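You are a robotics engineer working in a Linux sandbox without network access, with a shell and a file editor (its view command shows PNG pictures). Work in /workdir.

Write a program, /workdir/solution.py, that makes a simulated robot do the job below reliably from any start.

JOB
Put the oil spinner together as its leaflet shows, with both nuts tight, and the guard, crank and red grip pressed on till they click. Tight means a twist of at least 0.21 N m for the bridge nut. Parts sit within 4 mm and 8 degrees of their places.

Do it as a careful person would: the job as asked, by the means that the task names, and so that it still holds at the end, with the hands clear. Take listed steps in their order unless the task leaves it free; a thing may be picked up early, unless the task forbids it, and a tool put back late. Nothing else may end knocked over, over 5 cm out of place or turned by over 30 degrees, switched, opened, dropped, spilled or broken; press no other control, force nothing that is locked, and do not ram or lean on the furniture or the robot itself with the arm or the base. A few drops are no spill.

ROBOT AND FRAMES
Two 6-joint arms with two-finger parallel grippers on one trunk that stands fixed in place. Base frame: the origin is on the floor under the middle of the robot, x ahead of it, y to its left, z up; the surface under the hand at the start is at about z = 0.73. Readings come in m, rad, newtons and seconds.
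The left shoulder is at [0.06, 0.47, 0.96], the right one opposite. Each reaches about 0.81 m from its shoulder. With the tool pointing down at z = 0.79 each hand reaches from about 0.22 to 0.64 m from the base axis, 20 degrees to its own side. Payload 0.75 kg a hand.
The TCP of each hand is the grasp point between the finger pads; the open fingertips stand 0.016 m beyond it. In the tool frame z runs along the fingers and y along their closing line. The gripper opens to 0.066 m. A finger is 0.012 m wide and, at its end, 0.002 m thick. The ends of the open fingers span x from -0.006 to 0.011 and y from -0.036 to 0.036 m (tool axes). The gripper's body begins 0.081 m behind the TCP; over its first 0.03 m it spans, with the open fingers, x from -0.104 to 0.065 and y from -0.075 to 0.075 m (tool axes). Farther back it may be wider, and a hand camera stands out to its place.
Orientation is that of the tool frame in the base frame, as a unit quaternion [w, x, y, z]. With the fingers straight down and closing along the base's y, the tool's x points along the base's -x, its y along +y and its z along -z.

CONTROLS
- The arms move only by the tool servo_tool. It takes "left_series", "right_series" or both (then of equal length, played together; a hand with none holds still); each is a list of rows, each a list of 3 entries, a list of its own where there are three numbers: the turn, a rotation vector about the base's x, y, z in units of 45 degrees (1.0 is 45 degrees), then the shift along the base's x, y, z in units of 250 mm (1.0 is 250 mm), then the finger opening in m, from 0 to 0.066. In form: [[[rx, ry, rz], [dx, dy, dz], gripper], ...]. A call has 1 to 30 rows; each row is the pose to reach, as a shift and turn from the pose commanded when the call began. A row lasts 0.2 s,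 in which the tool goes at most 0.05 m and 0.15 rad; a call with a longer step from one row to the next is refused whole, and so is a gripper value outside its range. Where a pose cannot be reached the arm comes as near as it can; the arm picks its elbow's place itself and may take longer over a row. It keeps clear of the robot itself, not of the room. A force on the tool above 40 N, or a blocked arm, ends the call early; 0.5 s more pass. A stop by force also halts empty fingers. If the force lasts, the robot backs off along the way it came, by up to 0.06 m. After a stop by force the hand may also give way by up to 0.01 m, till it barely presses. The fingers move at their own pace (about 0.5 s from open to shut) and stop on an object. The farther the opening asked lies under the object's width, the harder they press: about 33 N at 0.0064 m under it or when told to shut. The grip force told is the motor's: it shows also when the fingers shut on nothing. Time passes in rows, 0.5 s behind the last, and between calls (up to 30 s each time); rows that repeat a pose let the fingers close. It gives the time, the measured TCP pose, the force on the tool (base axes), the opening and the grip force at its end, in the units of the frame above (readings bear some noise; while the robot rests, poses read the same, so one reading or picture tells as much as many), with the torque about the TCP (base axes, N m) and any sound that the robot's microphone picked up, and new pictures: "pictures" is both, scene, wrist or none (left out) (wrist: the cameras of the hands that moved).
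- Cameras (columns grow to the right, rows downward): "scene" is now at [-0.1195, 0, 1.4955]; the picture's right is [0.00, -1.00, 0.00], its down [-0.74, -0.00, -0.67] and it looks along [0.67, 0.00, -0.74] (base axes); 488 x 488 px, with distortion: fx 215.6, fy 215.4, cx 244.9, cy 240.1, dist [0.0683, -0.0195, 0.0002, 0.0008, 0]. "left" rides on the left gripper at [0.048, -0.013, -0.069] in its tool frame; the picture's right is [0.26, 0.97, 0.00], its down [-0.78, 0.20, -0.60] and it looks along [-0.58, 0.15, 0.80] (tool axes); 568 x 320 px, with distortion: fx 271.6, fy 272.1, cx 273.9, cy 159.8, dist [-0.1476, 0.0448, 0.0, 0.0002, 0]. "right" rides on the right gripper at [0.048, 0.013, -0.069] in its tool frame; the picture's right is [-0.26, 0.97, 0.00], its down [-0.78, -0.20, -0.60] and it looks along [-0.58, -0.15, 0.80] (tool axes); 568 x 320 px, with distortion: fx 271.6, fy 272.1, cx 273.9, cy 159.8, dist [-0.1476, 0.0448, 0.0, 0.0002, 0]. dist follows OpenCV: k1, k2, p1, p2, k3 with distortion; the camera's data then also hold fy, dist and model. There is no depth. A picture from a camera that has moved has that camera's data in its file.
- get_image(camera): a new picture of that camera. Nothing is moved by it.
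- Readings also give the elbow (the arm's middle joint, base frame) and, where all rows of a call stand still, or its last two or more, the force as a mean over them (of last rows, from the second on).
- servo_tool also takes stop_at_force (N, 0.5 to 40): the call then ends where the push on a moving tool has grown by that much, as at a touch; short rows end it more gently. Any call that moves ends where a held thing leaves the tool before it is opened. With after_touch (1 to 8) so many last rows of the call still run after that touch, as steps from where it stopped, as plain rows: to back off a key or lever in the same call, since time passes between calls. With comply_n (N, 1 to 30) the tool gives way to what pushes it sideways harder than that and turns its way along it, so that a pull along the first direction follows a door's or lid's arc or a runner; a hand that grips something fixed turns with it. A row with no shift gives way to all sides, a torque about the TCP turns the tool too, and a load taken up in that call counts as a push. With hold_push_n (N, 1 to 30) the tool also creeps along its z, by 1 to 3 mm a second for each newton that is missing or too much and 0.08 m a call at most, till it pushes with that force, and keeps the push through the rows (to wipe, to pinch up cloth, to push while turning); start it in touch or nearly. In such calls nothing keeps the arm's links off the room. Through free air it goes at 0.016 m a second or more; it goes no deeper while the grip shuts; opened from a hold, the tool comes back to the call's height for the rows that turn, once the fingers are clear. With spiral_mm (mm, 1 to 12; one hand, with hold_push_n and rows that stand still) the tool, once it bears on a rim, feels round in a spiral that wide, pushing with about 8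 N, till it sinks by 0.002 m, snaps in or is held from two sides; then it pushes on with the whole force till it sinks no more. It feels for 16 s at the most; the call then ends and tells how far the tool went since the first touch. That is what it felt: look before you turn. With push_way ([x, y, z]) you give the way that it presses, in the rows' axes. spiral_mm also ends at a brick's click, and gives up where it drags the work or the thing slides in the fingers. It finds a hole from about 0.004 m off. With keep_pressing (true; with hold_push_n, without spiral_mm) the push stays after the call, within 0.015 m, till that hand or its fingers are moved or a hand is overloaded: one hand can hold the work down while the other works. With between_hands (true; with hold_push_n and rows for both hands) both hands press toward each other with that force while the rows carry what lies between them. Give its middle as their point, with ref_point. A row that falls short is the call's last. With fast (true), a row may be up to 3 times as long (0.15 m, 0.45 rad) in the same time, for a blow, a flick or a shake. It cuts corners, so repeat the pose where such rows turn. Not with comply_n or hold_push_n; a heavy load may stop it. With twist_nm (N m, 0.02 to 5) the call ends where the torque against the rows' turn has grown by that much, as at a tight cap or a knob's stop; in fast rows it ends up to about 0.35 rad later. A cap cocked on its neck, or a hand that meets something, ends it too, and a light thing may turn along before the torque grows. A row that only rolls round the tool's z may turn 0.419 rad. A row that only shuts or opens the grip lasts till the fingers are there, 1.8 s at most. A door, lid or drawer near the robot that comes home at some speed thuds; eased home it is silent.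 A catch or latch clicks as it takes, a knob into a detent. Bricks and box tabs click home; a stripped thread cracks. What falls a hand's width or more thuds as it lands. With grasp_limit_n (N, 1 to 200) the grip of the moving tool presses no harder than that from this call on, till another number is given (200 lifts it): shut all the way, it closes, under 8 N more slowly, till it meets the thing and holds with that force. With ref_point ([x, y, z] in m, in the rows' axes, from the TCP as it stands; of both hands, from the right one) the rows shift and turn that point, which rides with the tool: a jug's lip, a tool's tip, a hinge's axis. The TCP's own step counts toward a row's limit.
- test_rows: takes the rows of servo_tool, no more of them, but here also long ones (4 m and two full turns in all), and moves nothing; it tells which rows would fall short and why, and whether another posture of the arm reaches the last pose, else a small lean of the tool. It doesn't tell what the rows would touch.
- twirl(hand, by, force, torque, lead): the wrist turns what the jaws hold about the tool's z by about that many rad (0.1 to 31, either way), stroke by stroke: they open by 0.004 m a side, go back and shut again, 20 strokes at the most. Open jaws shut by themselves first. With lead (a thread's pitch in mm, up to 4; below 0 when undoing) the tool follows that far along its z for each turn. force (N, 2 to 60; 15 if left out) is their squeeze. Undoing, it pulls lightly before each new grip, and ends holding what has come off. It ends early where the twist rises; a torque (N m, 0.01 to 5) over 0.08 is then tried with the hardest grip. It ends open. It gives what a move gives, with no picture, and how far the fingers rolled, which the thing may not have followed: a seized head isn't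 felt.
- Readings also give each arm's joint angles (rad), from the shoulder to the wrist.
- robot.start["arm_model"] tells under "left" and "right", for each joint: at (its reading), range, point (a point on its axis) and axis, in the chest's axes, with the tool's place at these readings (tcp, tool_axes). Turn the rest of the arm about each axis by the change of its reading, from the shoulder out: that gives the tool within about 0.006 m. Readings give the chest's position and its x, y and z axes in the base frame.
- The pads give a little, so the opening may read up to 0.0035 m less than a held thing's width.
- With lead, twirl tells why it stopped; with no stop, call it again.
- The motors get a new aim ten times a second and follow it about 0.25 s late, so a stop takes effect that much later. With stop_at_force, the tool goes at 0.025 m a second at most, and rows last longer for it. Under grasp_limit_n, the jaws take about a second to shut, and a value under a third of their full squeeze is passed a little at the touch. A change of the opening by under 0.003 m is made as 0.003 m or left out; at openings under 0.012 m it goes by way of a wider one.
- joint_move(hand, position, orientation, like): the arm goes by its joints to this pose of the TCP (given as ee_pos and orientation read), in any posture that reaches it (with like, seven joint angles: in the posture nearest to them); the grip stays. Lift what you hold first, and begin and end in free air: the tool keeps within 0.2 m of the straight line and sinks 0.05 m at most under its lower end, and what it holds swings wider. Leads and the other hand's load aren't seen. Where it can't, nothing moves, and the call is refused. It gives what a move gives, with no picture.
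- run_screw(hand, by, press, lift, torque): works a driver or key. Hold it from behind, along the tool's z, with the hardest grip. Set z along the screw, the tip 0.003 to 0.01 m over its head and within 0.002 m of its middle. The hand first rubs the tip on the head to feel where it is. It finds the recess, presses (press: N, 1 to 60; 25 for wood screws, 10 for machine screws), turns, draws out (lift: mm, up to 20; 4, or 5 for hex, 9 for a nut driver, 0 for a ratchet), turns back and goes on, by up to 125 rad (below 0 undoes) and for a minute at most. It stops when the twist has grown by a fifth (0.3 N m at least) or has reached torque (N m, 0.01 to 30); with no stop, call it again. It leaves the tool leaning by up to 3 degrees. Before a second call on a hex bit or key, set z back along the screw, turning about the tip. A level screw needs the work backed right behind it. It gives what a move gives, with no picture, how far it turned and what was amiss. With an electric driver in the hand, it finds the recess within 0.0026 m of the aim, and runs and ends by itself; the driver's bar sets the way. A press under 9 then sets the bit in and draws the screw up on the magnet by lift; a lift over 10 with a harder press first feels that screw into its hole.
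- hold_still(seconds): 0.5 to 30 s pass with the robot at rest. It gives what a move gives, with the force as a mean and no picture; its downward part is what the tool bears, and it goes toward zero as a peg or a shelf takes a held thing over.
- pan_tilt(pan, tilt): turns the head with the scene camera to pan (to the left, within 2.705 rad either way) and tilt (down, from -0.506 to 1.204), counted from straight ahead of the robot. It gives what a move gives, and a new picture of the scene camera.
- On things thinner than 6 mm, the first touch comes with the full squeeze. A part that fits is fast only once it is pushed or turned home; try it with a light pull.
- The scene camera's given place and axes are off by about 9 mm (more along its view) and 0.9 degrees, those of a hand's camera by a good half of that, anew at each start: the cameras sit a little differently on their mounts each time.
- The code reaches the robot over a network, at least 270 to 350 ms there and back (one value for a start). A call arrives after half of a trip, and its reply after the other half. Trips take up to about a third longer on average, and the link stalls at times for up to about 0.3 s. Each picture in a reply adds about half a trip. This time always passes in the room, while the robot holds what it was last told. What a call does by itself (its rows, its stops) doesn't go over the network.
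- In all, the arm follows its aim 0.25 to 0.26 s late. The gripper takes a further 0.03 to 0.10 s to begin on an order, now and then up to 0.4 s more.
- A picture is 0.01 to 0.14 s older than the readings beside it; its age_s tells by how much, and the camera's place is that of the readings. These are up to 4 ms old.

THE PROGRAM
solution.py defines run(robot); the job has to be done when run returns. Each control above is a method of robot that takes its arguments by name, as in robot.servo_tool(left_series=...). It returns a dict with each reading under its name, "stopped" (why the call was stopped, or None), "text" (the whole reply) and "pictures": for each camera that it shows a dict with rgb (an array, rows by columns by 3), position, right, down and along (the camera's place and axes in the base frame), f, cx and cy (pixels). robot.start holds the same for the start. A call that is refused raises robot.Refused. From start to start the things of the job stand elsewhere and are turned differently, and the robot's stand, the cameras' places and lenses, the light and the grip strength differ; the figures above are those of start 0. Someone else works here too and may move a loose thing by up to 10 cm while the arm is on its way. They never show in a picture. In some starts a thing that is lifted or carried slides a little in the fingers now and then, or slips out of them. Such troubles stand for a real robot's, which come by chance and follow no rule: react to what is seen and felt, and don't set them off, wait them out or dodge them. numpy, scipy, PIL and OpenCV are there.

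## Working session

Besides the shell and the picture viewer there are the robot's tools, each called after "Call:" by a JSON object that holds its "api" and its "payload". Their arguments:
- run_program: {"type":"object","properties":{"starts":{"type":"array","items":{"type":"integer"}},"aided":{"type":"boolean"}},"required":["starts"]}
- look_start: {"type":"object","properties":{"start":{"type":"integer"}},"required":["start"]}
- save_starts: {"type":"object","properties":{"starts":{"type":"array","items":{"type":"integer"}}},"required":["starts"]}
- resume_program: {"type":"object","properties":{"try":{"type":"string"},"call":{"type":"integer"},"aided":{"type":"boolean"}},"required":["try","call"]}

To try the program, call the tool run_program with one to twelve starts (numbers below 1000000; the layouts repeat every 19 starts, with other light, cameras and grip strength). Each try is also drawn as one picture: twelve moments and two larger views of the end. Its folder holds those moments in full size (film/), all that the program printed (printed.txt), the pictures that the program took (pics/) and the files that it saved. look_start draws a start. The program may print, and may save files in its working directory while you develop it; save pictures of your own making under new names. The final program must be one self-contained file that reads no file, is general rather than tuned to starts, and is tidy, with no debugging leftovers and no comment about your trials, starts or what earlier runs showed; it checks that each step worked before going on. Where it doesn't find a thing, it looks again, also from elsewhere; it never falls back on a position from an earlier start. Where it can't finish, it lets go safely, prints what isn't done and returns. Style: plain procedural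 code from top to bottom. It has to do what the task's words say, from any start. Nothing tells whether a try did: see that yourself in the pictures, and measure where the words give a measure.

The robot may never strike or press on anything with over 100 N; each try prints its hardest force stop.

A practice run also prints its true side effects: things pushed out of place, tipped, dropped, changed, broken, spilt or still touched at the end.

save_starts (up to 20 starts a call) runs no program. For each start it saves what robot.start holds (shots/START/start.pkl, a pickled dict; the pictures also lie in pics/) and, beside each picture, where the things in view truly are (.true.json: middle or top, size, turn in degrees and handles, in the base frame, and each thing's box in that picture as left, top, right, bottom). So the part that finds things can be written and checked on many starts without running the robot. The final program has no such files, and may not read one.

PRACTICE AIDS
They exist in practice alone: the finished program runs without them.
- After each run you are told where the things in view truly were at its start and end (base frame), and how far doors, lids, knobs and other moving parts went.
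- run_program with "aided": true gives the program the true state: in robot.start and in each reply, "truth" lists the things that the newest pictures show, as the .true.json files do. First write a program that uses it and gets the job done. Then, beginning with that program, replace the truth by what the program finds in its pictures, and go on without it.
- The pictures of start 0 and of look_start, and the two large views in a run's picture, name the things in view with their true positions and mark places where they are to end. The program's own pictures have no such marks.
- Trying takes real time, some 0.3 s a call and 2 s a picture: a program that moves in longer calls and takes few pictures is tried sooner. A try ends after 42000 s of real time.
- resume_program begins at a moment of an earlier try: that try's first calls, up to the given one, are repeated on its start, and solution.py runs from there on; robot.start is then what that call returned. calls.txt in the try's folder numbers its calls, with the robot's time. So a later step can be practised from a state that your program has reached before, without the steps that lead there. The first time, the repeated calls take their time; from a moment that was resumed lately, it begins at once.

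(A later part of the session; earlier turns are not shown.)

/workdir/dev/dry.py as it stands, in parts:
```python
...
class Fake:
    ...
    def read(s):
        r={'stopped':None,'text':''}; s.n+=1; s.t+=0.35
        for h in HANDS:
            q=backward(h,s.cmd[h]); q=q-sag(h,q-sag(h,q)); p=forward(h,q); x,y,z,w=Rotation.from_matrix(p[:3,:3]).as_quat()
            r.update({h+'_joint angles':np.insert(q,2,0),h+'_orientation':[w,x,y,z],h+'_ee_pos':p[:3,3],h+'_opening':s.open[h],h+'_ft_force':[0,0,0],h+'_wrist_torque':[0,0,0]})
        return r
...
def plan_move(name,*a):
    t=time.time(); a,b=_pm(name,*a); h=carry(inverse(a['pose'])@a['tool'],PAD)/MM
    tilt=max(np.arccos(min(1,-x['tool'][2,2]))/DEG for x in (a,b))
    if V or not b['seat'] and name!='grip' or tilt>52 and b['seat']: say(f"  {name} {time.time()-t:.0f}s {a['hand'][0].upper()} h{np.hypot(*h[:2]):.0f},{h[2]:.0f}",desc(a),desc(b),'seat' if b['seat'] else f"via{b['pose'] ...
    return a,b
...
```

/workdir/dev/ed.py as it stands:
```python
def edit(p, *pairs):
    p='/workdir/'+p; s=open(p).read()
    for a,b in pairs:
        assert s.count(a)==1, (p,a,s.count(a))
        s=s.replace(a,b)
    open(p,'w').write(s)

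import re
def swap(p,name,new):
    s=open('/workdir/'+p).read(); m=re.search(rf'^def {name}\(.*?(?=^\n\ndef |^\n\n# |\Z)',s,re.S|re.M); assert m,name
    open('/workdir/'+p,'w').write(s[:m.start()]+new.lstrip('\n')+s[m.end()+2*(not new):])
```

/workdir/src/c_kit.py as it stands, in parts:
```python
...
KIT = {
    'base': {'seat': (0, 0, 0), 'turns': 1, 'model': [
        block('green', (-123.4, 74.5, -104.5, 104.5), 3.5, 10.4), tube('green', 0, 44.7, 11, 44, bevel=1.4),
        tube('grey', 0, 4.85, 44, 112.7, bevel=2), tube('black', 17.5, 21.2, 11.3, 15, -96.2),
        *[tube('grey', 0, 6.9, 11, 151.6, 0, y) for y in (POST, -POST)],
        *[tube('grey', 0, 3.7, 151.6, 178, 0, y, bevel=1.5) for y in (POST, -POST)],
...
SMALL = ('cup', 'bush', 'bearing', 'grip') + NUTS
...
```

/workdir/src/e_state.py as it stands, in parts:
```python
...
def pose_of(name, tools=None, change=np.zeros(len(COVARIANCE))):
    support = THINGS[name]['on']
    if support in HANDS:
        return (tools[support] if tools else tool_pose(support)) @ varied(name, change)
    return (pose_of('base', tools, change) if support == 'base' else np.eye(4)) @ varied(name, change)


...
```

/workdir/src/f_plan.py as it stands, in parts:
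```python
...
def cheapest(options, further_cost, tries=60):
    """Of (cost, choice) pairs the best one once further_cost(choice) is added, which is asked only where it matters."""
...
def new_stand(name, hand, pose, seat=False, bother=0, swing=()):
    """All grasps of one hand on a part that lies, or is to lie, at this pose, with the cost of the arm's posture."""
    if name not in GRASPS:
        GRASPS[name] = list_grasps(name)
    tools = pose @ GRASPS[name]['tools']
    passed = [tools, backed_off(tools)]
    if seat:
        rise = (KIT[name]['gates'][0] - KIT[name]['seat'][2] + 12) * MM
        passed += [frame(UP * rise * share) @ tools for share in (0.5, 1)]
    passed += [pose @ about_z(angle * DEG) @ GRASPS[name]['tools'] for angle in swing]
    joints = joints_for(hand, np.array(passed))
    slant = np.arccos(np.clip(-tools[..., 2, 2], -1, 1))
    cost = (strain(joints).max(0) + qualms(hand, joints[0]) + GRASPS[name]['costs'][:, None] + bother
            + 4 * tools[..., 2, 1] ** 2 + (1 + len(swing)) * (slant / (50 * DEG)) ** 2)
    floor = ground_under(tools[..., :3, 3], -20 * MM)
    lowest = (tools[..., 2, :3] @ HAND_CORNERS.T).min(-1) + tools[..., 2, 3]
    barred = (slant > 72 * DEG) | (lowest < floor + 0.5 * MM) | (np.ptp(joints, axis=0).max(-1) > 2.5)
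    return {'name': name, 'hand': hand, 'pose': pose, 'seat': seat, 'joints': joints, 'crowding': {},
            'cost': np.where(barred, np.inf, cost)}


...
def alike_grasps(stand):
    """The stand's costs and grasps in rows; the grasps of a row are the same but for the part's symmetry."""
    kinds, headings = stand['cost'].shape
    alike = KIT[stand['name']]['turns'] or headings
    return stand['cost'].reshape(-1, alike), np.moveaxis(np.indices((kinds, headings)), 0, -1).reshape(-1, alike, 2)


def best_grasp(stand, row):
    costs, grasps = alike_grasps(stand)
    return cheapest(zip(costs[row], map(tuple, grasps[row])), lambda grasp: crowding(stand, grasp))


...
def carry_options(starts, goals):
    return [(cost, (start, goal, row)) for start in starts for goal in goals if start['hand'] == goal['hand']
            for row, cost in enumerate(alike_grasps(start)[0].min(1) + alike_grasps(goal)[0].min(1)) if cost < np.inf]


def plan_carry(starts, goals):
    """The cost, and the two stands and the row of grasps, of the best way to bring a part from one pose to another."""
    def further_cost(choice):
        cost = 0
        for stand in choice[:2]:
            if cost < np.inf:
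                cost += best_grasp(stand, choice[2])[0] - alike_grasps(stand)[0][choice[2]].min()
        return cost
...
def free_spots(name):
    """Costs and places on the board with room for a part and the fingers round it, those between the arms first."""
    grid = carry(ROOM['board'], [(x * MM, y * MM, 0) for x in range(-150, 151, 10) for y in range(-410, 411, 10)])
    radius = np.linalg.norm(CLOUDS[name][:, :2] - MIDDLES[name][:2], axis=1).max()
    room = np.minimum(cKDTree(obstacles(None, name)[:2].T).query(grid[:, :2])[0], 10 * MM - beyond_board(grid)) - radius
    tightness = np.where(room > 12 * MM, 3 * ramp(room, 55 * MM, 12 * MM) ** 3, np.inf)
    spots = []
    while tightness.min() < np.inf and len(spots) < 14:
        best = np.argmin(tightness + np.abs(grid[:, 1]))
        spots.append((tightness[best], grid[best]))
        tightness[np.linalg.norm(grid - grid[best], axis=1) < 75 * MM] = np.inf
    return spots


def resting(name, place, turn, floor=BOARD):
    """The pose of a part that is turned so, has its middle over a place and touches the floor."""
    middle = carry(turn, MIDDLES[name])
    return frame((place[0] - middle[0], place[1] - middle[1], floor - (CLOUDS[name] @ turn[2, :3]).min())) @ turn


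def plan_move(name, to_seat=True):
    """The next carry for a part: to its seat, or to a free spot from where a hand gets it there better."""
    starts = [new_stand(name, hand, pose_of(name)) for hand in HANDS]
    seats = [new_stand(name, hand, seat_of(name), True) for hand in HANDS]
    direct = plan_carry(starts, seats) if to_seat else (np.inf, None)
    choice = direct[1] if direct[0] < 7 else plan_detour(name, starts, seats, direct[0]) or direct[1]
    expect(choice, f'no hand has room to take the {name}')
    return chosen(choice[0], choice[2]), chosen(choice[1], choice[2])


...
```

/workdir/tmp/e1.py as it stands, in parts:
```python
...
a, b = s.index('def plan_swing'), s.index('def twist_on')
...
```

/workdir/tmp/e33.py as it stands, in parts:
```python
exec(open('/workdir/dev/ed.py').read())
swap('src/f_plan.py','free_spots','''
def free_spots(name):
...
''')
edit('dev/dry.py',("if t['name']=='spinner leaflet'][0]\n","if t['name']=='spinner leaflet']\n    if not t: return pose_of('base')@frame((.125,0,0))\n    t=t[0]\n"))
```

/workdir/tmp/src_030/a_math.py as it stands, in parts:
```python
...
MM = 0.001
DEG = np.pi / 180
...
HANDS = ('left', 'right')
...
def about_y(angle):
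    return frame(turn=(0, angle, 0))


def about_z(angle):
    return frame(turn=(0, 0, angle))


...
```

```bash
cd /workdir && cat > tmp/e34.py <<'E'
exec(open('/workdir/dev/ed.py').read())
edit('src/f_plan.py',
(" and len(spots) < 14:", ":"),
("Costs and places on the board with room for a part and the fingers round it, those between the arms first.","Costs and places on the board with room for a part and the fingers round it."),
("""    return {'name': name, 'hand': hand, 'pose': pose, 'seat': seat, 'joints': joints, 'crowding': {},
            'cost': np.where(barred, np.inf, cost)}
""","""    stand = {'name': name, 'hand': hand, 'pose': pose, 'seat': seat, 'joints': joints, 'crowding': {},
             'cost': np.where(barred, np.inf, cost)}
    return {**stand, 'least': alike_grasps(stand)[0].min(1)}
"""),
("enumerate(alike_grasps(start)[0].min(1) + alike_grasps(goal)[0].min(1))","enumerate(start['least'] + goal['least'])"),
(" - alike_grasps(stand)[0][choice[2]].min()"," - stand['least'][choice[2]]"),
("plan_detour(name, starts, seats, direct[0])","plan_detour(name, starts, seats, direct[0], to_seat)"))
swap('src/f_plan.py','plan_detour','''
def plan_detour(name, starts, seats, most, to_seat):
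    """The first carry of the best way to the seat (or else upright) by a free spot, or None if that costs too much."""
    for stand in starts + seats:
        stand['least'] = np.array([best_grasp(stand, row)[0] for row in range(len(stand['least']))])
    yaws = [about_z(angle * DEG) for angle in range(0, 360, 30)]
    turns = yaws[:None if KIT[name]['turns'] else 1]
    if name in SMALL and pose_of(name)[2, 2] < 0.6:
        turns += [yaw @ about_y(KIT[name].get('lying', 95) * DEG) for yaw in yaws]

    def stops(pose):
        return [new_stand(name, hand, pose) for hand in HANDS]

    def rough(*leg):
        return min(carry_options(*leg), key=lambda option: option[0], default=(np.inf, None))

    def cost_by(pose, planner):
        stands, lying = stops(pose), pose[2, 2] < 0.9
        onward = planner(stands, seats if to_seat or not lying else [])[0]
        return 3 + 4 * lying + planner(starts, stands)[0] + min(onward, 18 + 7 * lying + 10 * abs(pose[1, 3]))

    places = [(tightness, resting(name, spot, turn)) for tightness, spot in free_spots(name) for turn in turns]
    cost, pose = cheapest([(tightness + cost_by(pose, rough), pose) for tightness, pose in places],
                          lambda pose: cost_by(pose, plan_carry) - cost_by(pose, rough), 30)
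    return plan_carry(starts, stops(pose))[1] if cost < most else None
''')
edit('dev/dry.py',("if V or not b['seat'] and name!='grip' or","if V or not b['seat'] or"),("""f"via{b['pose'][2,2]:.0f}")""","""f"via{b['pose'][2,2]:.0f} {b['pose'][:2,3]/MM}")"""))
E
python tmp/e34.py && export OMP_NUM_THREADS=1 && (python dev/dry.py 2 4 6 8 18 > tmp/o1 2>&1 & python dev/dry.py 9 7 13 15 > tmp/o2 2>&1; wait); cat tmp/o1 tmp/o2 | grep -v "far view" | sed "s/swings.*sim/sim/" | cut -c1-130 | uniq
```

```text
layout 2 [583.  20.]
  grip 5s R h0,26 [az54 t10 b0.98 g4/30] [az60 t10 b1.00 g5/18] via0 [ 480. -134.]
  grip 5s R h0,26 [az60 t10 b1.00 g3/18] [az60 t10 b1.00 g5/18] via0 [ 480. -134.]
  grip 6s R h0,26 [az60 t10 b1.00 g3/18] [az60 t10 b1.00 g5/18] via0 [ 480. -134.]
  grip 5s R h0,26 [az60 t10 b1.00 g3/18] [az60 t10 b1.00 g5/18] via0 [ 480. -134.]
  grip 6s R h0,26 [az60 t10 b1.00 g3/18] [az60 t10 b1.00 g5/18] via0 [ 480. -134.]
  grip 5s R h0,26 [az60 t10 b1.00 g3/18] [az60 t10 b1.00 g5/18] via0 [ 480. -134.]
  grip 6s R h0,26 [az60 t10 b1.00 g3/18] [az60 t10 b1.00 g5/18] via0 [ 480. -134.]
  PRINT giving up: the grip does not go home ['install']
  PRINT not done: cup, pan, bush, basket, guard, lid, bridge, right nut, left nut, bearing, crank, grip 
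  sim 824s calls 347 cpu 96s mem 102
layout 4 [482. -30.]
  grip 7s R h0,8 [az-33 t45 b1.92 g1/11] [az-60 t45 b1.14 g2/11] via0 [ 399. -166.]
  grip 6s R h0,26 [az120 t35 b1.46 g2/14] [az-80 t50 b1.25 g18/12] via1 [ 517. -400.]
  PRINT the spinner is put together 
  sim 1666s calls 645 cpu 46s mem 132
layout 6 [533.  70.]
  PRINT grip: no hand has room to take the grip; looking again ['plan_move', 'plan_move', 'expect']
  PRINT giving up: the grip does not go home ['install']
  PRINT not done: cup, pan, bush, basket, guard, lid, bridge, right nut, left nut, bearing, crank, grip 
  sim 490s calls 108 cpu 55s mem 132
layout 8 [583.  20.]
  PRINT grip: no hand has room to take the grip; looking again ['plan_move', 'plan_move', 'expect']
  PRINT giving up: the grip does not go home ['install']
  PRINT not done: cup, pan, bush, basket, guard, lid, bridge, right nut, left nut, bearing, crank, grip 
  sim 484s calls 108 cpu 48s mem 132
layout 18 [582. -30.]
  grip 6s R h0,26 [az52 t15 b0.68 g4/30] [az0 t15 b1.21 g4/13] via0 [ 491. -180.]
  grip 7s R h0,26 [az0 t5 b1.02 g3/22] [az0 t5 b1.02 g5/23] via0 [ 491. -180.]
  grip 5s R h0,26 [az-0 t5 b1.02 g3/22] [az0 t5 b1.02 g5/23] via0 [ 491. -180.]
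  grip 6s R h0,26 [az-0 t5 b1.02 g3/22] [az0 t5 b1.02 g5/23] via0 [ 491. -180.]
  grip 7s R h0,26 [az-0 t5 b1.02 g3/22] [az0 t5 b1.02 g5/23] via0 [ 491. -180.]
  grip 6s R h0,26 [az-0 t5 b1.02 g3/22] [az0 t5 b1.02 g5/23] via0 [ 491. -180.]
  grip 5s R h0,26 [az-0 t5 b1.02 g3/22] [az0 t5 b1.02 g5/23] via0 [ 491. -180.]
  grip 6s R h0,26 [az-0 t5 b1.02 g3/22] [az0 t5 b1.02 g5/23] via0 [ 491. -180.]
  grip 5s R h0,26 [az-0 t5 b1.02 g3/22] [az0 t5 b1.02 g5/23] via0 [ 491. -180.]
  PRINT giving up: the grip does not go home ['install']
  PRINT not done: cup, pan, bush, basket, guard, lid, bridge, right nut, left nut, bearing, crank, grip 
  sim 817s calls 347 cpu 93s mem 132
layout 9 [533.  70.]
  grip 6s R h0,26 [az-14 t40 b1.52 g3/16] [az130 t45 b0.92 g10/12] via1 [428. -80.]
  left nut 2s R h0,11 [az33 t5 b1.63 g4/27] [az60 t5 b0.97 g4/30] via1 [348.   0.]
  PRINT the spinner is put together 
  sim 1645s calls 648 cpu 34s mem 131
layout 7 [583. 120.]
  grip 5s R h0,26 [az0 t35 b1.26 g3/20] [az30 t50 b0.98 g14/16] via1 [428.  90.]
  lid 0s R h0,21 [az37 t30 b0.73 g12/30] [az80 t30 b1.35 g12/30] via1 [458. -90.]
  left nut 2s R h0,11 [az33 t10 b1.62 g3/30] [az50 t10 b0.89 g3/30] via1 [398.   0.]
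  crank 6s R h0,13 [az20 t0 b1.12 g6/30] [az120 t0 b0.93 g6/30] via1 [409. -59.]
  PRINT the spinner is put together 
  sim 1779s calls 703 cpu 38s mem 131
layout 13 [583.  20.]
  grip 7s R h0,26 [az41 t15 b0.83 g4/30] [az-30 t15 b1.41 g4/16] via0 [ 354. -112.]
  grip 8s R h0,26 [az-30 t15 b1.42 g3/20] [az-60 t15 b1.27 g4/12] via0 [ 360. -106.]
  grip 8s R h0,26 [az-60 t15 b1.27 g3/12] [az-60 t15 b1.27 g4/12] via0 [ 360. -106.]
  grip 7s R h0,26 [az-60 t15 b1.27 g3/12] [az-60 t15 b1.27 g4/12] via0 [ 360. -106.]
  grip 6s R h0,26 [az-60 t15 b1.27 g3/12] [az-60 t15 b1.27 g4/12] via0 [ 360. -106.]
  grip 7s R h0,26 [az-60 t15 b1.27 g3/12] [az-60 t15 b1.27 g4/12] via0 [ 360. -106.]
  grip 6s R h0,26 [az-60 t15 b1.27 g3/12] [az-60 t15 b1.27 g4/12] via0 [ 360. -106.]
  grip 7s R h0,26 [az-60 t15 b1.27 g3/12] [az-60 t15 b1.27 g4/12] via0 [ 360. -106.]
  PRINT giving up: the grip does not go home ['install']
  PRINT not done: cup, pan, bush, basket, guard, lid, bridge, right nut, left nut, bearing, crank, grip 
  sim 828s calls 349 cpu 109s mem 131
layout 15 [533. -30.]
  grip 5s R h0,26 [az1 t40 b2.11 g4/20] [az80 t45 b1.20 g17/30] via1 [ 578. -390.]
  bearing 26s L h0,11 [az-131 t40 b1.25 g2/19] [az-150 t40 b1.10 g8/27] via-0 [357.  95.]
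  PRINT the spinner is put together 
  sim 1693s calls 646 cpu 61s mem 134
```

```bash
cd /workdir && wc -l src/*.py && cat src/f_plan.py
```

```text
   89 src/a_math.py
  156 src/b_solids.py
  107 src/c_kit.py
  189 src/d_vision.py
  260 src/e_state.py
  342 src/f_plan.py
  160 src/g_motion.py
  216 src/h_find.py
  439 src/i_skills.py
   31 src/j_run.py
 1989 total


# ---------------------------------------------------------------- planning

def cheapest(options, further_cost, tries=60):
    """Of (cost, choice) pairs the best one once further_cost(choice) is added, which is asked only where it matters."""
    best = (np.inf, None)
    for count, (cost, choice) in enumerate(sorted(options, key=lambda option: option[0])):
        if cost + 0.1 >= best[0] or count >= tries:
            break
        cost += further_cost(choice)
        if cost < best[0]:
            best = (cost, choice)
    return best


def strain(joints):
    """How awkward postures are: nearly straight at elbow or wrist, or near a joint's end. Endless if too much so."""
    bend, wrist, room = joints[..., 2] - BEND, joints[..., 4], np.minimum(joints - LOWEST, HIGHEST - joints).min(-1)
    cost = (3 * ramp(bend, 0.75, 0.22) ** 2 + 1.5 * ramp(wrist, 0.6, 0.25) ** 2 + 1.5 * ramp(room, 0.35, 0.06) ** 2
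            + 0.08 * (joints[..., 3] ** 2 + joints[..., 5] ** 2))
    return np.where((bend < 0.22) | (wrist < 0.25) | (room < 0.06), np.inf, cost)


def obstacles(hand, skip=None):
    """The points that a hand has to keep off; those of the other hand are left out if no hand is named."""
    clouds = [ROBOT_CLOUD, *ROOM['keep out']]
    clouds += [carry(pose_of(name), CLOUDS[name]) for name in THINGS if name != skip and THINGS[name]['on'] != hand]
    if hand:
        other = ARMS[OTHER[hand]]
        skin = surface(fingers(other['opening']) + HAND_BODY, 10 * MM)
        clouds += [carry(pose, skin) for pose in [tool_pose(OTHER[hand])] + other['claims']]
    return np.ascontiguousarray(np.concatenate(clouds).T)


def qualms(hand, joints):
    """The cost of postures like those in which the present part has given trouble."""
    return sum(1.5 * np.exp(-((joints - other) ** 2).sum(-1) / 0.25) for other in ARMS[hand]['troubles'])


def beyond_board(points):
    return (np.abs(carry(inverse(ROOM['board']), points)) - WORK_BOARD['bounds'][1])[..., :2].max(-1)


def ground_under(points, margin=5 * MM):
    """The level of the board near points, or else of the table, with headroom for parts that are not found yet."""
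    return np.where(beyond_board(points) < margin, BOARD, TABLE) + ROOM['headroom']


def hand_gaps(hand, joints, model, cloud):
    """The room that is left at the fingertips, and round the rest of the hand and the forearm."""
    pose = pose_at(hand, joints)
    corners = carry(pose, [solid['points'] for solid in model])
    edges = np.linspace(corners[:, :4], corners[:, 4:], 6)
    gaps = np.minimum(gaps_to(model, pose, cloud), (edges[..., 2] - ground_under(edges)).min((0, 2)))
    if pose[0, 3] < 0.35:  # the robot guards its own body by its commands, not by where the hand truly is
        gaps = np.minimum(gaps, gaps_to(model, frame((-3 * MM, 0, -4 * MM)) @ forward(hand, joints), ROBOT_CLOUD.T))
    return gaps[:2].min(), min(gaps[2:].min(), gaps_to(FOREARM_BODY, forearm_pose(hand, joints), cloud)[0])


def lifted_posture(hand, joints, level, pull):
    """The posture with the tool raised to a level and drawn toward the shoulder."""
    pose = pose_at(hand, joints)
    wrist = pose[:3, 3] - pose[:3, 2] * HAND_LENGTH - SHOULDER[hand]
    height, out = wrist[2] + max(level - pose[2, 3], 0.03), np.hypot(*wrist[:2])
    share = min(max(out - pull, min(out, 0.3)), np.sqrt(0.6 ** 2 - height ** 2)) / out
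    lifted = joints_for(hand, frame(np.r_[wrist[:2] * share, height] - wrist) @ pose)
    return lifted if strain(lifted) < np.inf and abs(lifted[3] - joints[3]) < 1 else np.r_[lifted[:3], joints[3:]]


def between(hand, start, goal, step):
    """Postures from start (left out) to goal, no point of the hand going farther than about step at a time."""
    poses = np.array([forward(hand, joints) for joints in np.linspace(start, goal, 5)])
    moves = np.diff(poses, axis=0)
    longest = np.maximum(np.linalg.norm(moves[:, :3, 3], axis=1), 0.2 * np.linalg.norm(moves[:, :3, :3], axis=(1, 2)))
    return list(np.linspace(start, goal, int(4 * longest.max() / step) + 2)[1:])


def plan_route(hand, goal):
    """The corners of a way to the goal posture that keeps the hand and its load off everything, or None."""
    start, load = ARMS[hand]['joints'], holding(hand)
    model, cloud = fingers(ARMS[hand]['opening']) + HAND_BODY, obstacles(hand)

    def room_at(joints):
        pose, gaps = pose_at(hand, joints), list(hand_gaps(hand, joints, model, cloud))
        if load:
            carried = pose @ THINGS[load]['pose']
            gaps += [gaps_to(KIT[load]['model'], carried, cloud).min(),
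                     (CLOUDS[load] @ carried[2, :3]).min() + carried[2, 3] - BOARD]
        return pose[:3, 3], np.array(gaps)

    ends = [room_at(start), room_at(goal)]

    def risk(corners):
        total = 0
        for a, b in zip([start] + corners, corners):
            for joints in between(hand, a, b, 15 * MM):
                place, gaps = room_at(joints)
                wanted = np.min([room - 2 * MM + 0.25 * np.linalg.norm(place - end) for end, room in ends], 0)
                total += np.sum((np.maximum(np.minimum(wanted, 28 * MM) - gaps, 0) / (10 * MM)) ** 2)
                if (gaps < np.minimum(np.minimum(ends[0][1], ends[1][1]) - 4 * MM, 2 * MM)).any():
                    return np.inf
        return total

    routes = [[goal]] + [[lifted_posture(hand, start, level, first), lifted_posture(hand, goal, level, last), goal]
                         for level in (0.85, 0.91, 0.97, 1.03, 1.1)
                         for first, last in ((0, 0), (0.07, 0), (0, 0.07), (0.15, 0.15))]
    return cheapest([(np.abs(np.diff([start] + route, axis=0)).sum(0) @ (1, 1, 0.5, 0.2, 0.2, 0.1), route)
                     for route in routes], risk)[1]


def plan_viewpoint(hand, target, distance, slope, heading=None):
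    """A free posture that shows the target from about so far, looking down at a slope along a heading, or None."""
    heading = bearing_of(target - SHOULDER[hand]) if heading is None else heading
    model, cloud, mount = fingers(WIDE) + fingers(0) + HAND_BODY, obstacles(hand), ARMS[hand]['mount']
    screens = [(KIT[name]['model'], inverse(pose_of(name))) for name in THINGS
               if np.linalg.norm(middle_of(name) - target) > SIZES[name] + 5 * MM]
    screens.append((HAND_BODY, inverse(tool_pose(OTHER[hand]))))
    costs, cameras = zip(*[(2 * aside ** 2 + 4 * steeper ** 2 + 3 * (farther - 1),
                            frame(target, UP * (heading + aside)) @ about_y(np.pi / 2 + slope + steeper)
                            @ frame(-UP * distance * farther, (0, 12 * DEG, 0)))
                           for aside in np.arange(-90, 91, 15) * DEG for farther in (1, 1.15, 1.35, 1.7, 2.2, 3)
                           for steeper in np.arange(-50, 41, 10) * DEG if 0 < slope + steeper < 110 * DEG])
    postures = joints_for(hand, np.array(cameras) @ about_z(np.pi / 2) @ inverse(mount))

    def hindrance(joints):
        gap = min(hand_gaps(hand, joints, model, cloud))
        eye = (pose_at(hand, joints) @ mount)[:3, 3]
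        hidden = any(hidden_by(solids, carry(back, [target]), carry(back, eye))[0] for solids, back in screens)
        return np.inf if gap < 18 * MM else 2 * ramp(gap, 30 * MM, 18 * MM) + 5 * hidden

    return cheapest(zip(costs + 0.5 * strain(postures) + 0.5 * qualms(hand, postures), postures), hindrance, 400)[1]


def list_grasps(name):
    """Tool poses in the part's frame, by kind (hold and lean) and heading, with each kind's cost and width."""
    headings = (90, 270) if name == 'bridge' else range(0, 360, 10)
    leans = range(-180, 180, 5) if name in SMALL else range(-60, 61, 5)
    poses, costs, widths = zip(*[(frame(np.array([-back, aside, up]) * MM) @ about_y(np.pi - lean * DEG) @ frame(-PAD),
                                  cost, width) for back, aside, up, width, cost in KIT[name]['holds'] for lean in leans])
    return {'tools': np.array([about_z(heading * DEG) for heading in headings]) @ np.array(poses)[:, None],
            'costs': np.array(costs), 'widths': np.array(widths) * MM}


def backed_off(tools):
    """Where the open hand waits before it takes a part and after it has let go."""
    return frame(UP * 20 * MM) @ tools @ frame(-UP * 22 * MM)


def seat_of(name, height=None):
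    """A part's pose in its seat, or at a height (mm) on its way there, as told by the thing that guides it."""
    part = KIT[name]
    place = np.r_[part['seat'][:2], height or part['seat'][2]]
    guide = part.get('guides', ['base'])[-1 if place[2] < part['seat'][2] + 20 else 0]
    guide = guide if guide in things_on('base') else 'base'
    return frame(carry(pose_of(guide), (place - KIT[guide]['seat']) * MM), pose_of('base')[:3, :3])


def new_stand(name, hand, pose, seat=False, bother=0, swing=()):
    """All grasps of one hand on a part that lies, or is to lie, at this pose, with the cost of the arm's posture."""
    if name not in GRASPS:
        GRASPS[name] = list_grasps(name)
    tools = pose @ GRASPS[name]['tools']
    passed = [tools, backed_off(tools)]
    if seat:
        rise = (KIT[name]['gates'][0] - KIT[name]['seat'][2] + 12) * MM
        passed += [frame(UP * rise * share) @ tools for share in (0.5, 1)]
    passed += [pose @ about_z(angle * DEG) @ GRASPS[name]['tools'] for angle in swing]
    joints = joints_for(hand, np.array(passed))
    slant = np.arccos(np.clip(-tools[..., 2, 2], -1, 1))
    cost = (strain(joints).max(0) + qualms(hand, joints[0]) + GRASPS[name]['costs'][:, None] + bother
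            + 4 * tools[..., 2, 1] ** 2 + (1 + len(swing)) * (slant / (50 * DEG)) ** 2)
    floor = ground_under(tools[..., :3, 3], -20 * MM)
    lowest = (tools[..., 2, :3] @ HAND_CORNERS.T).min(-1) + tools[..., 2, 3]
    barred = (slant > 72 * DEG) | (lowest < floor + 0.5 * MM) | (np.ptp(joints, axis=0).max(-1) > 2.5)
    stand = {'name': name, 'hand': hand, 'pose': pose, 'seat': seat, 'joints': joints, 'crowding': {},
             'cost': np.where(barred, np.inf, cost)}
    return {**stand, 'least': alike_grasps(stand)[0].min(1)}


def opening_for(stand, grasp):
    width = GRASPS[stand['name']]['widths'][grasp[0]]
    return width + (14 if not stand['seat'] else 10 if width > 6 * MM else 6) * MM


def crowding(stand, grasp):
    """The cost of the little room that the hand has with this grasp."""
    hand = stand['hand']
    if 'cloud' not in stand:
        own = carry(stand['pose'], CLOUDS[stand['name']])[:0 if stand['seat'] else None]
        place = stand['pose'][:3, 3]
        stand['cloud'] = within(np.c_[obstacles(None, stand['name']), own.T], place - 0.33, place + 0.33)
    if grasp not in stand['crowding']:
        cost, model = 0, fingers(opening_for(stand, grasp)) + HAND_BODY
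        for joints in stand['joints'][(slice(None), *grasp)]:
            if cost < np.inf:
                tips, body = hand_gaps(hand, joints, model, stand['cloud'])
                cost = max(cost, np.inf if tips < 0.5 * MM or body < 3 * MM else
                           2 * ramp(tips, 3.5 * MM, 0.5 * MM) ** 2 + 6 * ramp(body, 14 * MM, 3 * MM) ** 3)
        stand['crowding'][grasp] = cost
    return stand['crowding'][grasp]


def alike_grasps(stand):
    """The stand's costs and grasps in rows; the grasps of a row are the same but for the part's symmetry."""
    kinds, headings = stand['cost'].shape
    alike = KIT[stand['name']]['turns'] or headings
    return stand['cost'].reshape(-1, alike), np.moveaxis(np.indices((kinds, headings)), 0, -1).reshape(-1, alike, 2)


def best_grasp(stand, row):
    costs, grasps = alike_grasps(stand)
    return cheapest(zip(costs[row], map(tuple, grasps[row])), lambda grasp: crowding(stand, grasp))


def chosen(stand, row):
    """The stand with the best grasp of a row: its tool pose, the openings and the postures that the arm passes."""
    grasp, grasps = best_grasp(stand, row)[1], GRASPS[stand['name']]
    expect(grasp, f"no hand has room to handle the {stand['name']}")
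    return {**{key: stand[key] for key in ('name', 'hand', 'pose', 'seat')}, 'row': row,
            'tool': stand['pose'] @ grasps['tools'][grasp], 'width': grasps['widths'][grasp[0]],
            'opening': opening_for(stand, grasp), 'postures': stand['joints'][(slice(None), *grasp)]}


def carry_options(starts, goals):
    return [(cost, (start, goal, row)) for start in starts for goal in goals if start['hand'] == goal['hand']
            for row, cost in enumerate(start['least'] + goal['least']) if cost < np.inf]


def plan_carry(starts, goals):
    """The cost, and the two stands and the row of grasps, of the best way to bring a part from one pose to another."""
    def further_cost(choice):
        cost = 0
        for stand in choice[:2]:
            if cost < np.inf:
                cost += best_grasp(stand, choice[2])[0] - stand['least'][choice[2]]
        return cost
    return cheapest(carry_options(starts, goals), further_cost, 400)


def free_spots(name):
    """Costs and places on the board with room for a part and the fingers round it."""
    grid = carry(ROOM['board'], [(x * MM, y * MM, 0) for x in range(-150, 151, 10) for y in range(-410, 411, 10)])
    radius = np.linalg.norm(CLOUDS[name][:, :2] - MIDDLES[name][:2], axis=1).max()
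    room = np.minimum(cKDTree(obstacles(None, name)[:2].T).query(grid[:, :2])[0], 10 * MM - beyond_board(grid)) - radius
    tightness = np.where(room > 12 * MM, 3 * ramp(room, 55 * MM, 12 * MM) ** 3, np.inf)
    spots = []
    while tightness.min() < np.inf:
        best = np.argmin(tightness + np.abs(grid[:, 1]))
        spots.append((tightness[best], grid[best]))
        tightness[np.linalg.norm(grid - grid[best], axis=1) < 75 * MM] = np.inf
    return spots


def resting(name, place, turn, floor=BOARD):
    """The pose of a part that is turned so, has its middle over a place and touches the floor."""
    middle = carry(turn, MIDDLES[name])
    return frame((place[0] - middle[0], place[1] - middle[1], floor - (CLOUDS[name] @ turn[2, :3]).min())) @ turn


def plan_move(name, to_seat=True):
    """The next carry for a part: to its seat, or to a free spot from where a hand gets it there better."""
    starts = [new_stand(name, hand, pose_of(name)) for hand in HANDS]
    seats = [new_stand(name, hand, seat_of(name), True) for hand in HANDS]
    direct = plan_carry(starts, seats) if to_seat else (np.inf, None)
    choice = direct[1] if direct[0] < 7 else plan_detour(name, starts, seats, direct[0], to_seat) or direct[1]
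    expect(choice, f'no hand has room to take the {name}')
    return chosen(choice[0], choice[2]), chosen(choice[1], choice[2])


def plan_set_down(name, hand, row):
    """A free spot for a part that is in the hand already."""
    stands = [new_stand(name, hand, resting(name, spot, about_z(angle * DEG)), bother=tightness)
              for tightness, spot in free_spots(name) for angle in range(0, 360, 30 if KIT[name]['turns'] else 360)]
    expect(stands, f'there is no room to put the {name} down')
    return chosen(min(stands, key=lambda stand: best_grasp(stand, row)[0]), row)


def plan_hold(name):
    """The best grasp for turning a nut that sits on its stud."""
    seats = [new_stand(name, hand, seat_of(name), True, swing=(-40, 40)) for hand in HANDS]
    choice = plan_carry(seats, seats)[1]
    expect(choice, f'no hand has room to hold the {name}')
    stand = chosen(*choice[1:])
    rise = frame(pose_of(name)[:3, 3] - stand['pose'][:3, 3])
    return {**stand, 'pose': rise @ stand['pose'], 'tool': rise @ stand['tool']}


def plan_swing(stand):
    """The tool's poses in the nut's frame, in the way that tightens it, as far round as arm and room allow."""
    name, hand, seat = stand['name'], stand['hand'], seat_of(stand['name'])
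    hold = inverse(stand['pose']) @ stand['tool']
    model, cloud, swing = fingers(stand['opening']) + HAND_BODY, obstacles(hand, name), [hold]
    for way in (1, -1):
        joints = joints_for(hand, seat @ hold)
        for angle in np.arange(7.5, 91, 7.5):
            tool = about_z(way * angle * DEG) @ hold
            before, joints = joints, joints_for(hand, seat @ tool)
            cramped = strain(joints) > 1.8 or hand_gaps(hand, joints, model, cloud)[1] < 12 * MM
            if (cramped and angle > 30) or strain(joints) == np.inf or np.abs(joints - before).max() > 1:
                break
            swing.insert(0 if way > 0 else len(swing), tool)
    return np.array(swing)


def plan_touch(name, hand, options, opening):
    """Of (cost, tool pose in the frame of a part's seat) pairs, the best for a hand that is to press on the part."""
    model, cloud, seat = fingers(opening) + HAND_BODY, obstacles(None, name), seat_of(name)
    costs, tools = zip(*options)

    def tightness(tool):
        tips, body = hand_gaps(hand, joints_for(hand, seat @ tool), model, cloud)
        return 9 * ramp(tips, 4 * MM, 0) + 9 * ramp(body, 9 * MM, 0)

    postures = joints_for(hand, np.array([raised(seat, rise) @ tools for rise in (0, 40 * MM * (name != 'guard'))]))
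    return cheapest(zip(costs + strain(postures).max(0) + qualms(hand, postures[0]), tools), tightness, 400)


def plan_detour(name, starts, seats, most, to_seat):
    """The first carry of the best way to the seat (or else upright) by a free spot, or None if that costs too much."""
    for stand in starts + seats:
        stand['least'] = np.array([best_grasp(stand, row)[0] for row in range(len(stand['least']))])
    yaws = [about_z(angle * DEG) for angle in range(0, 360, 30)]
    turns = yaws[:None if KIT[name]['turns'] else 1]
    if name in SMALL and pose_of(name)[2, 2] < 0.6:
        turns += [yaw @ about_y(KIT[name].get('lying', 95) * DEG) for yaw in yaws]

    def stops(pose):
        return [new_stand(name, hand, pose) for hand in HANDS]

    def rough(*leg):
        return min(carry_options(*leg), key=lambda option: option[0], default=(np.inf, None))

    def cost_by(pose, planner):
        stands, lying = stops(pose), pose[2, 2] < 0.9
        onward = planner(stands, seats if to_seat or not lying else [])[0]
        return 3 + 4 * lying + planner(starts, stands)[0] + min(onward, 18 + 7 * lying + 10 * abs(pose[1, 3]))

    places = [(tightness, resting(name, spot, turn)) for tightness, spot in free_spots(name) for turn in turns]
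    cost, pose = cheapest([(tightness + cost_by(pose, rough), pose) for tightness, pose in places],
                          lambda pose: cost_by(pose, plan_carry) - cost_by(pose, rough), 30)
    return plan_carry(starts, stops(pose))[1] if cost < most else None
```

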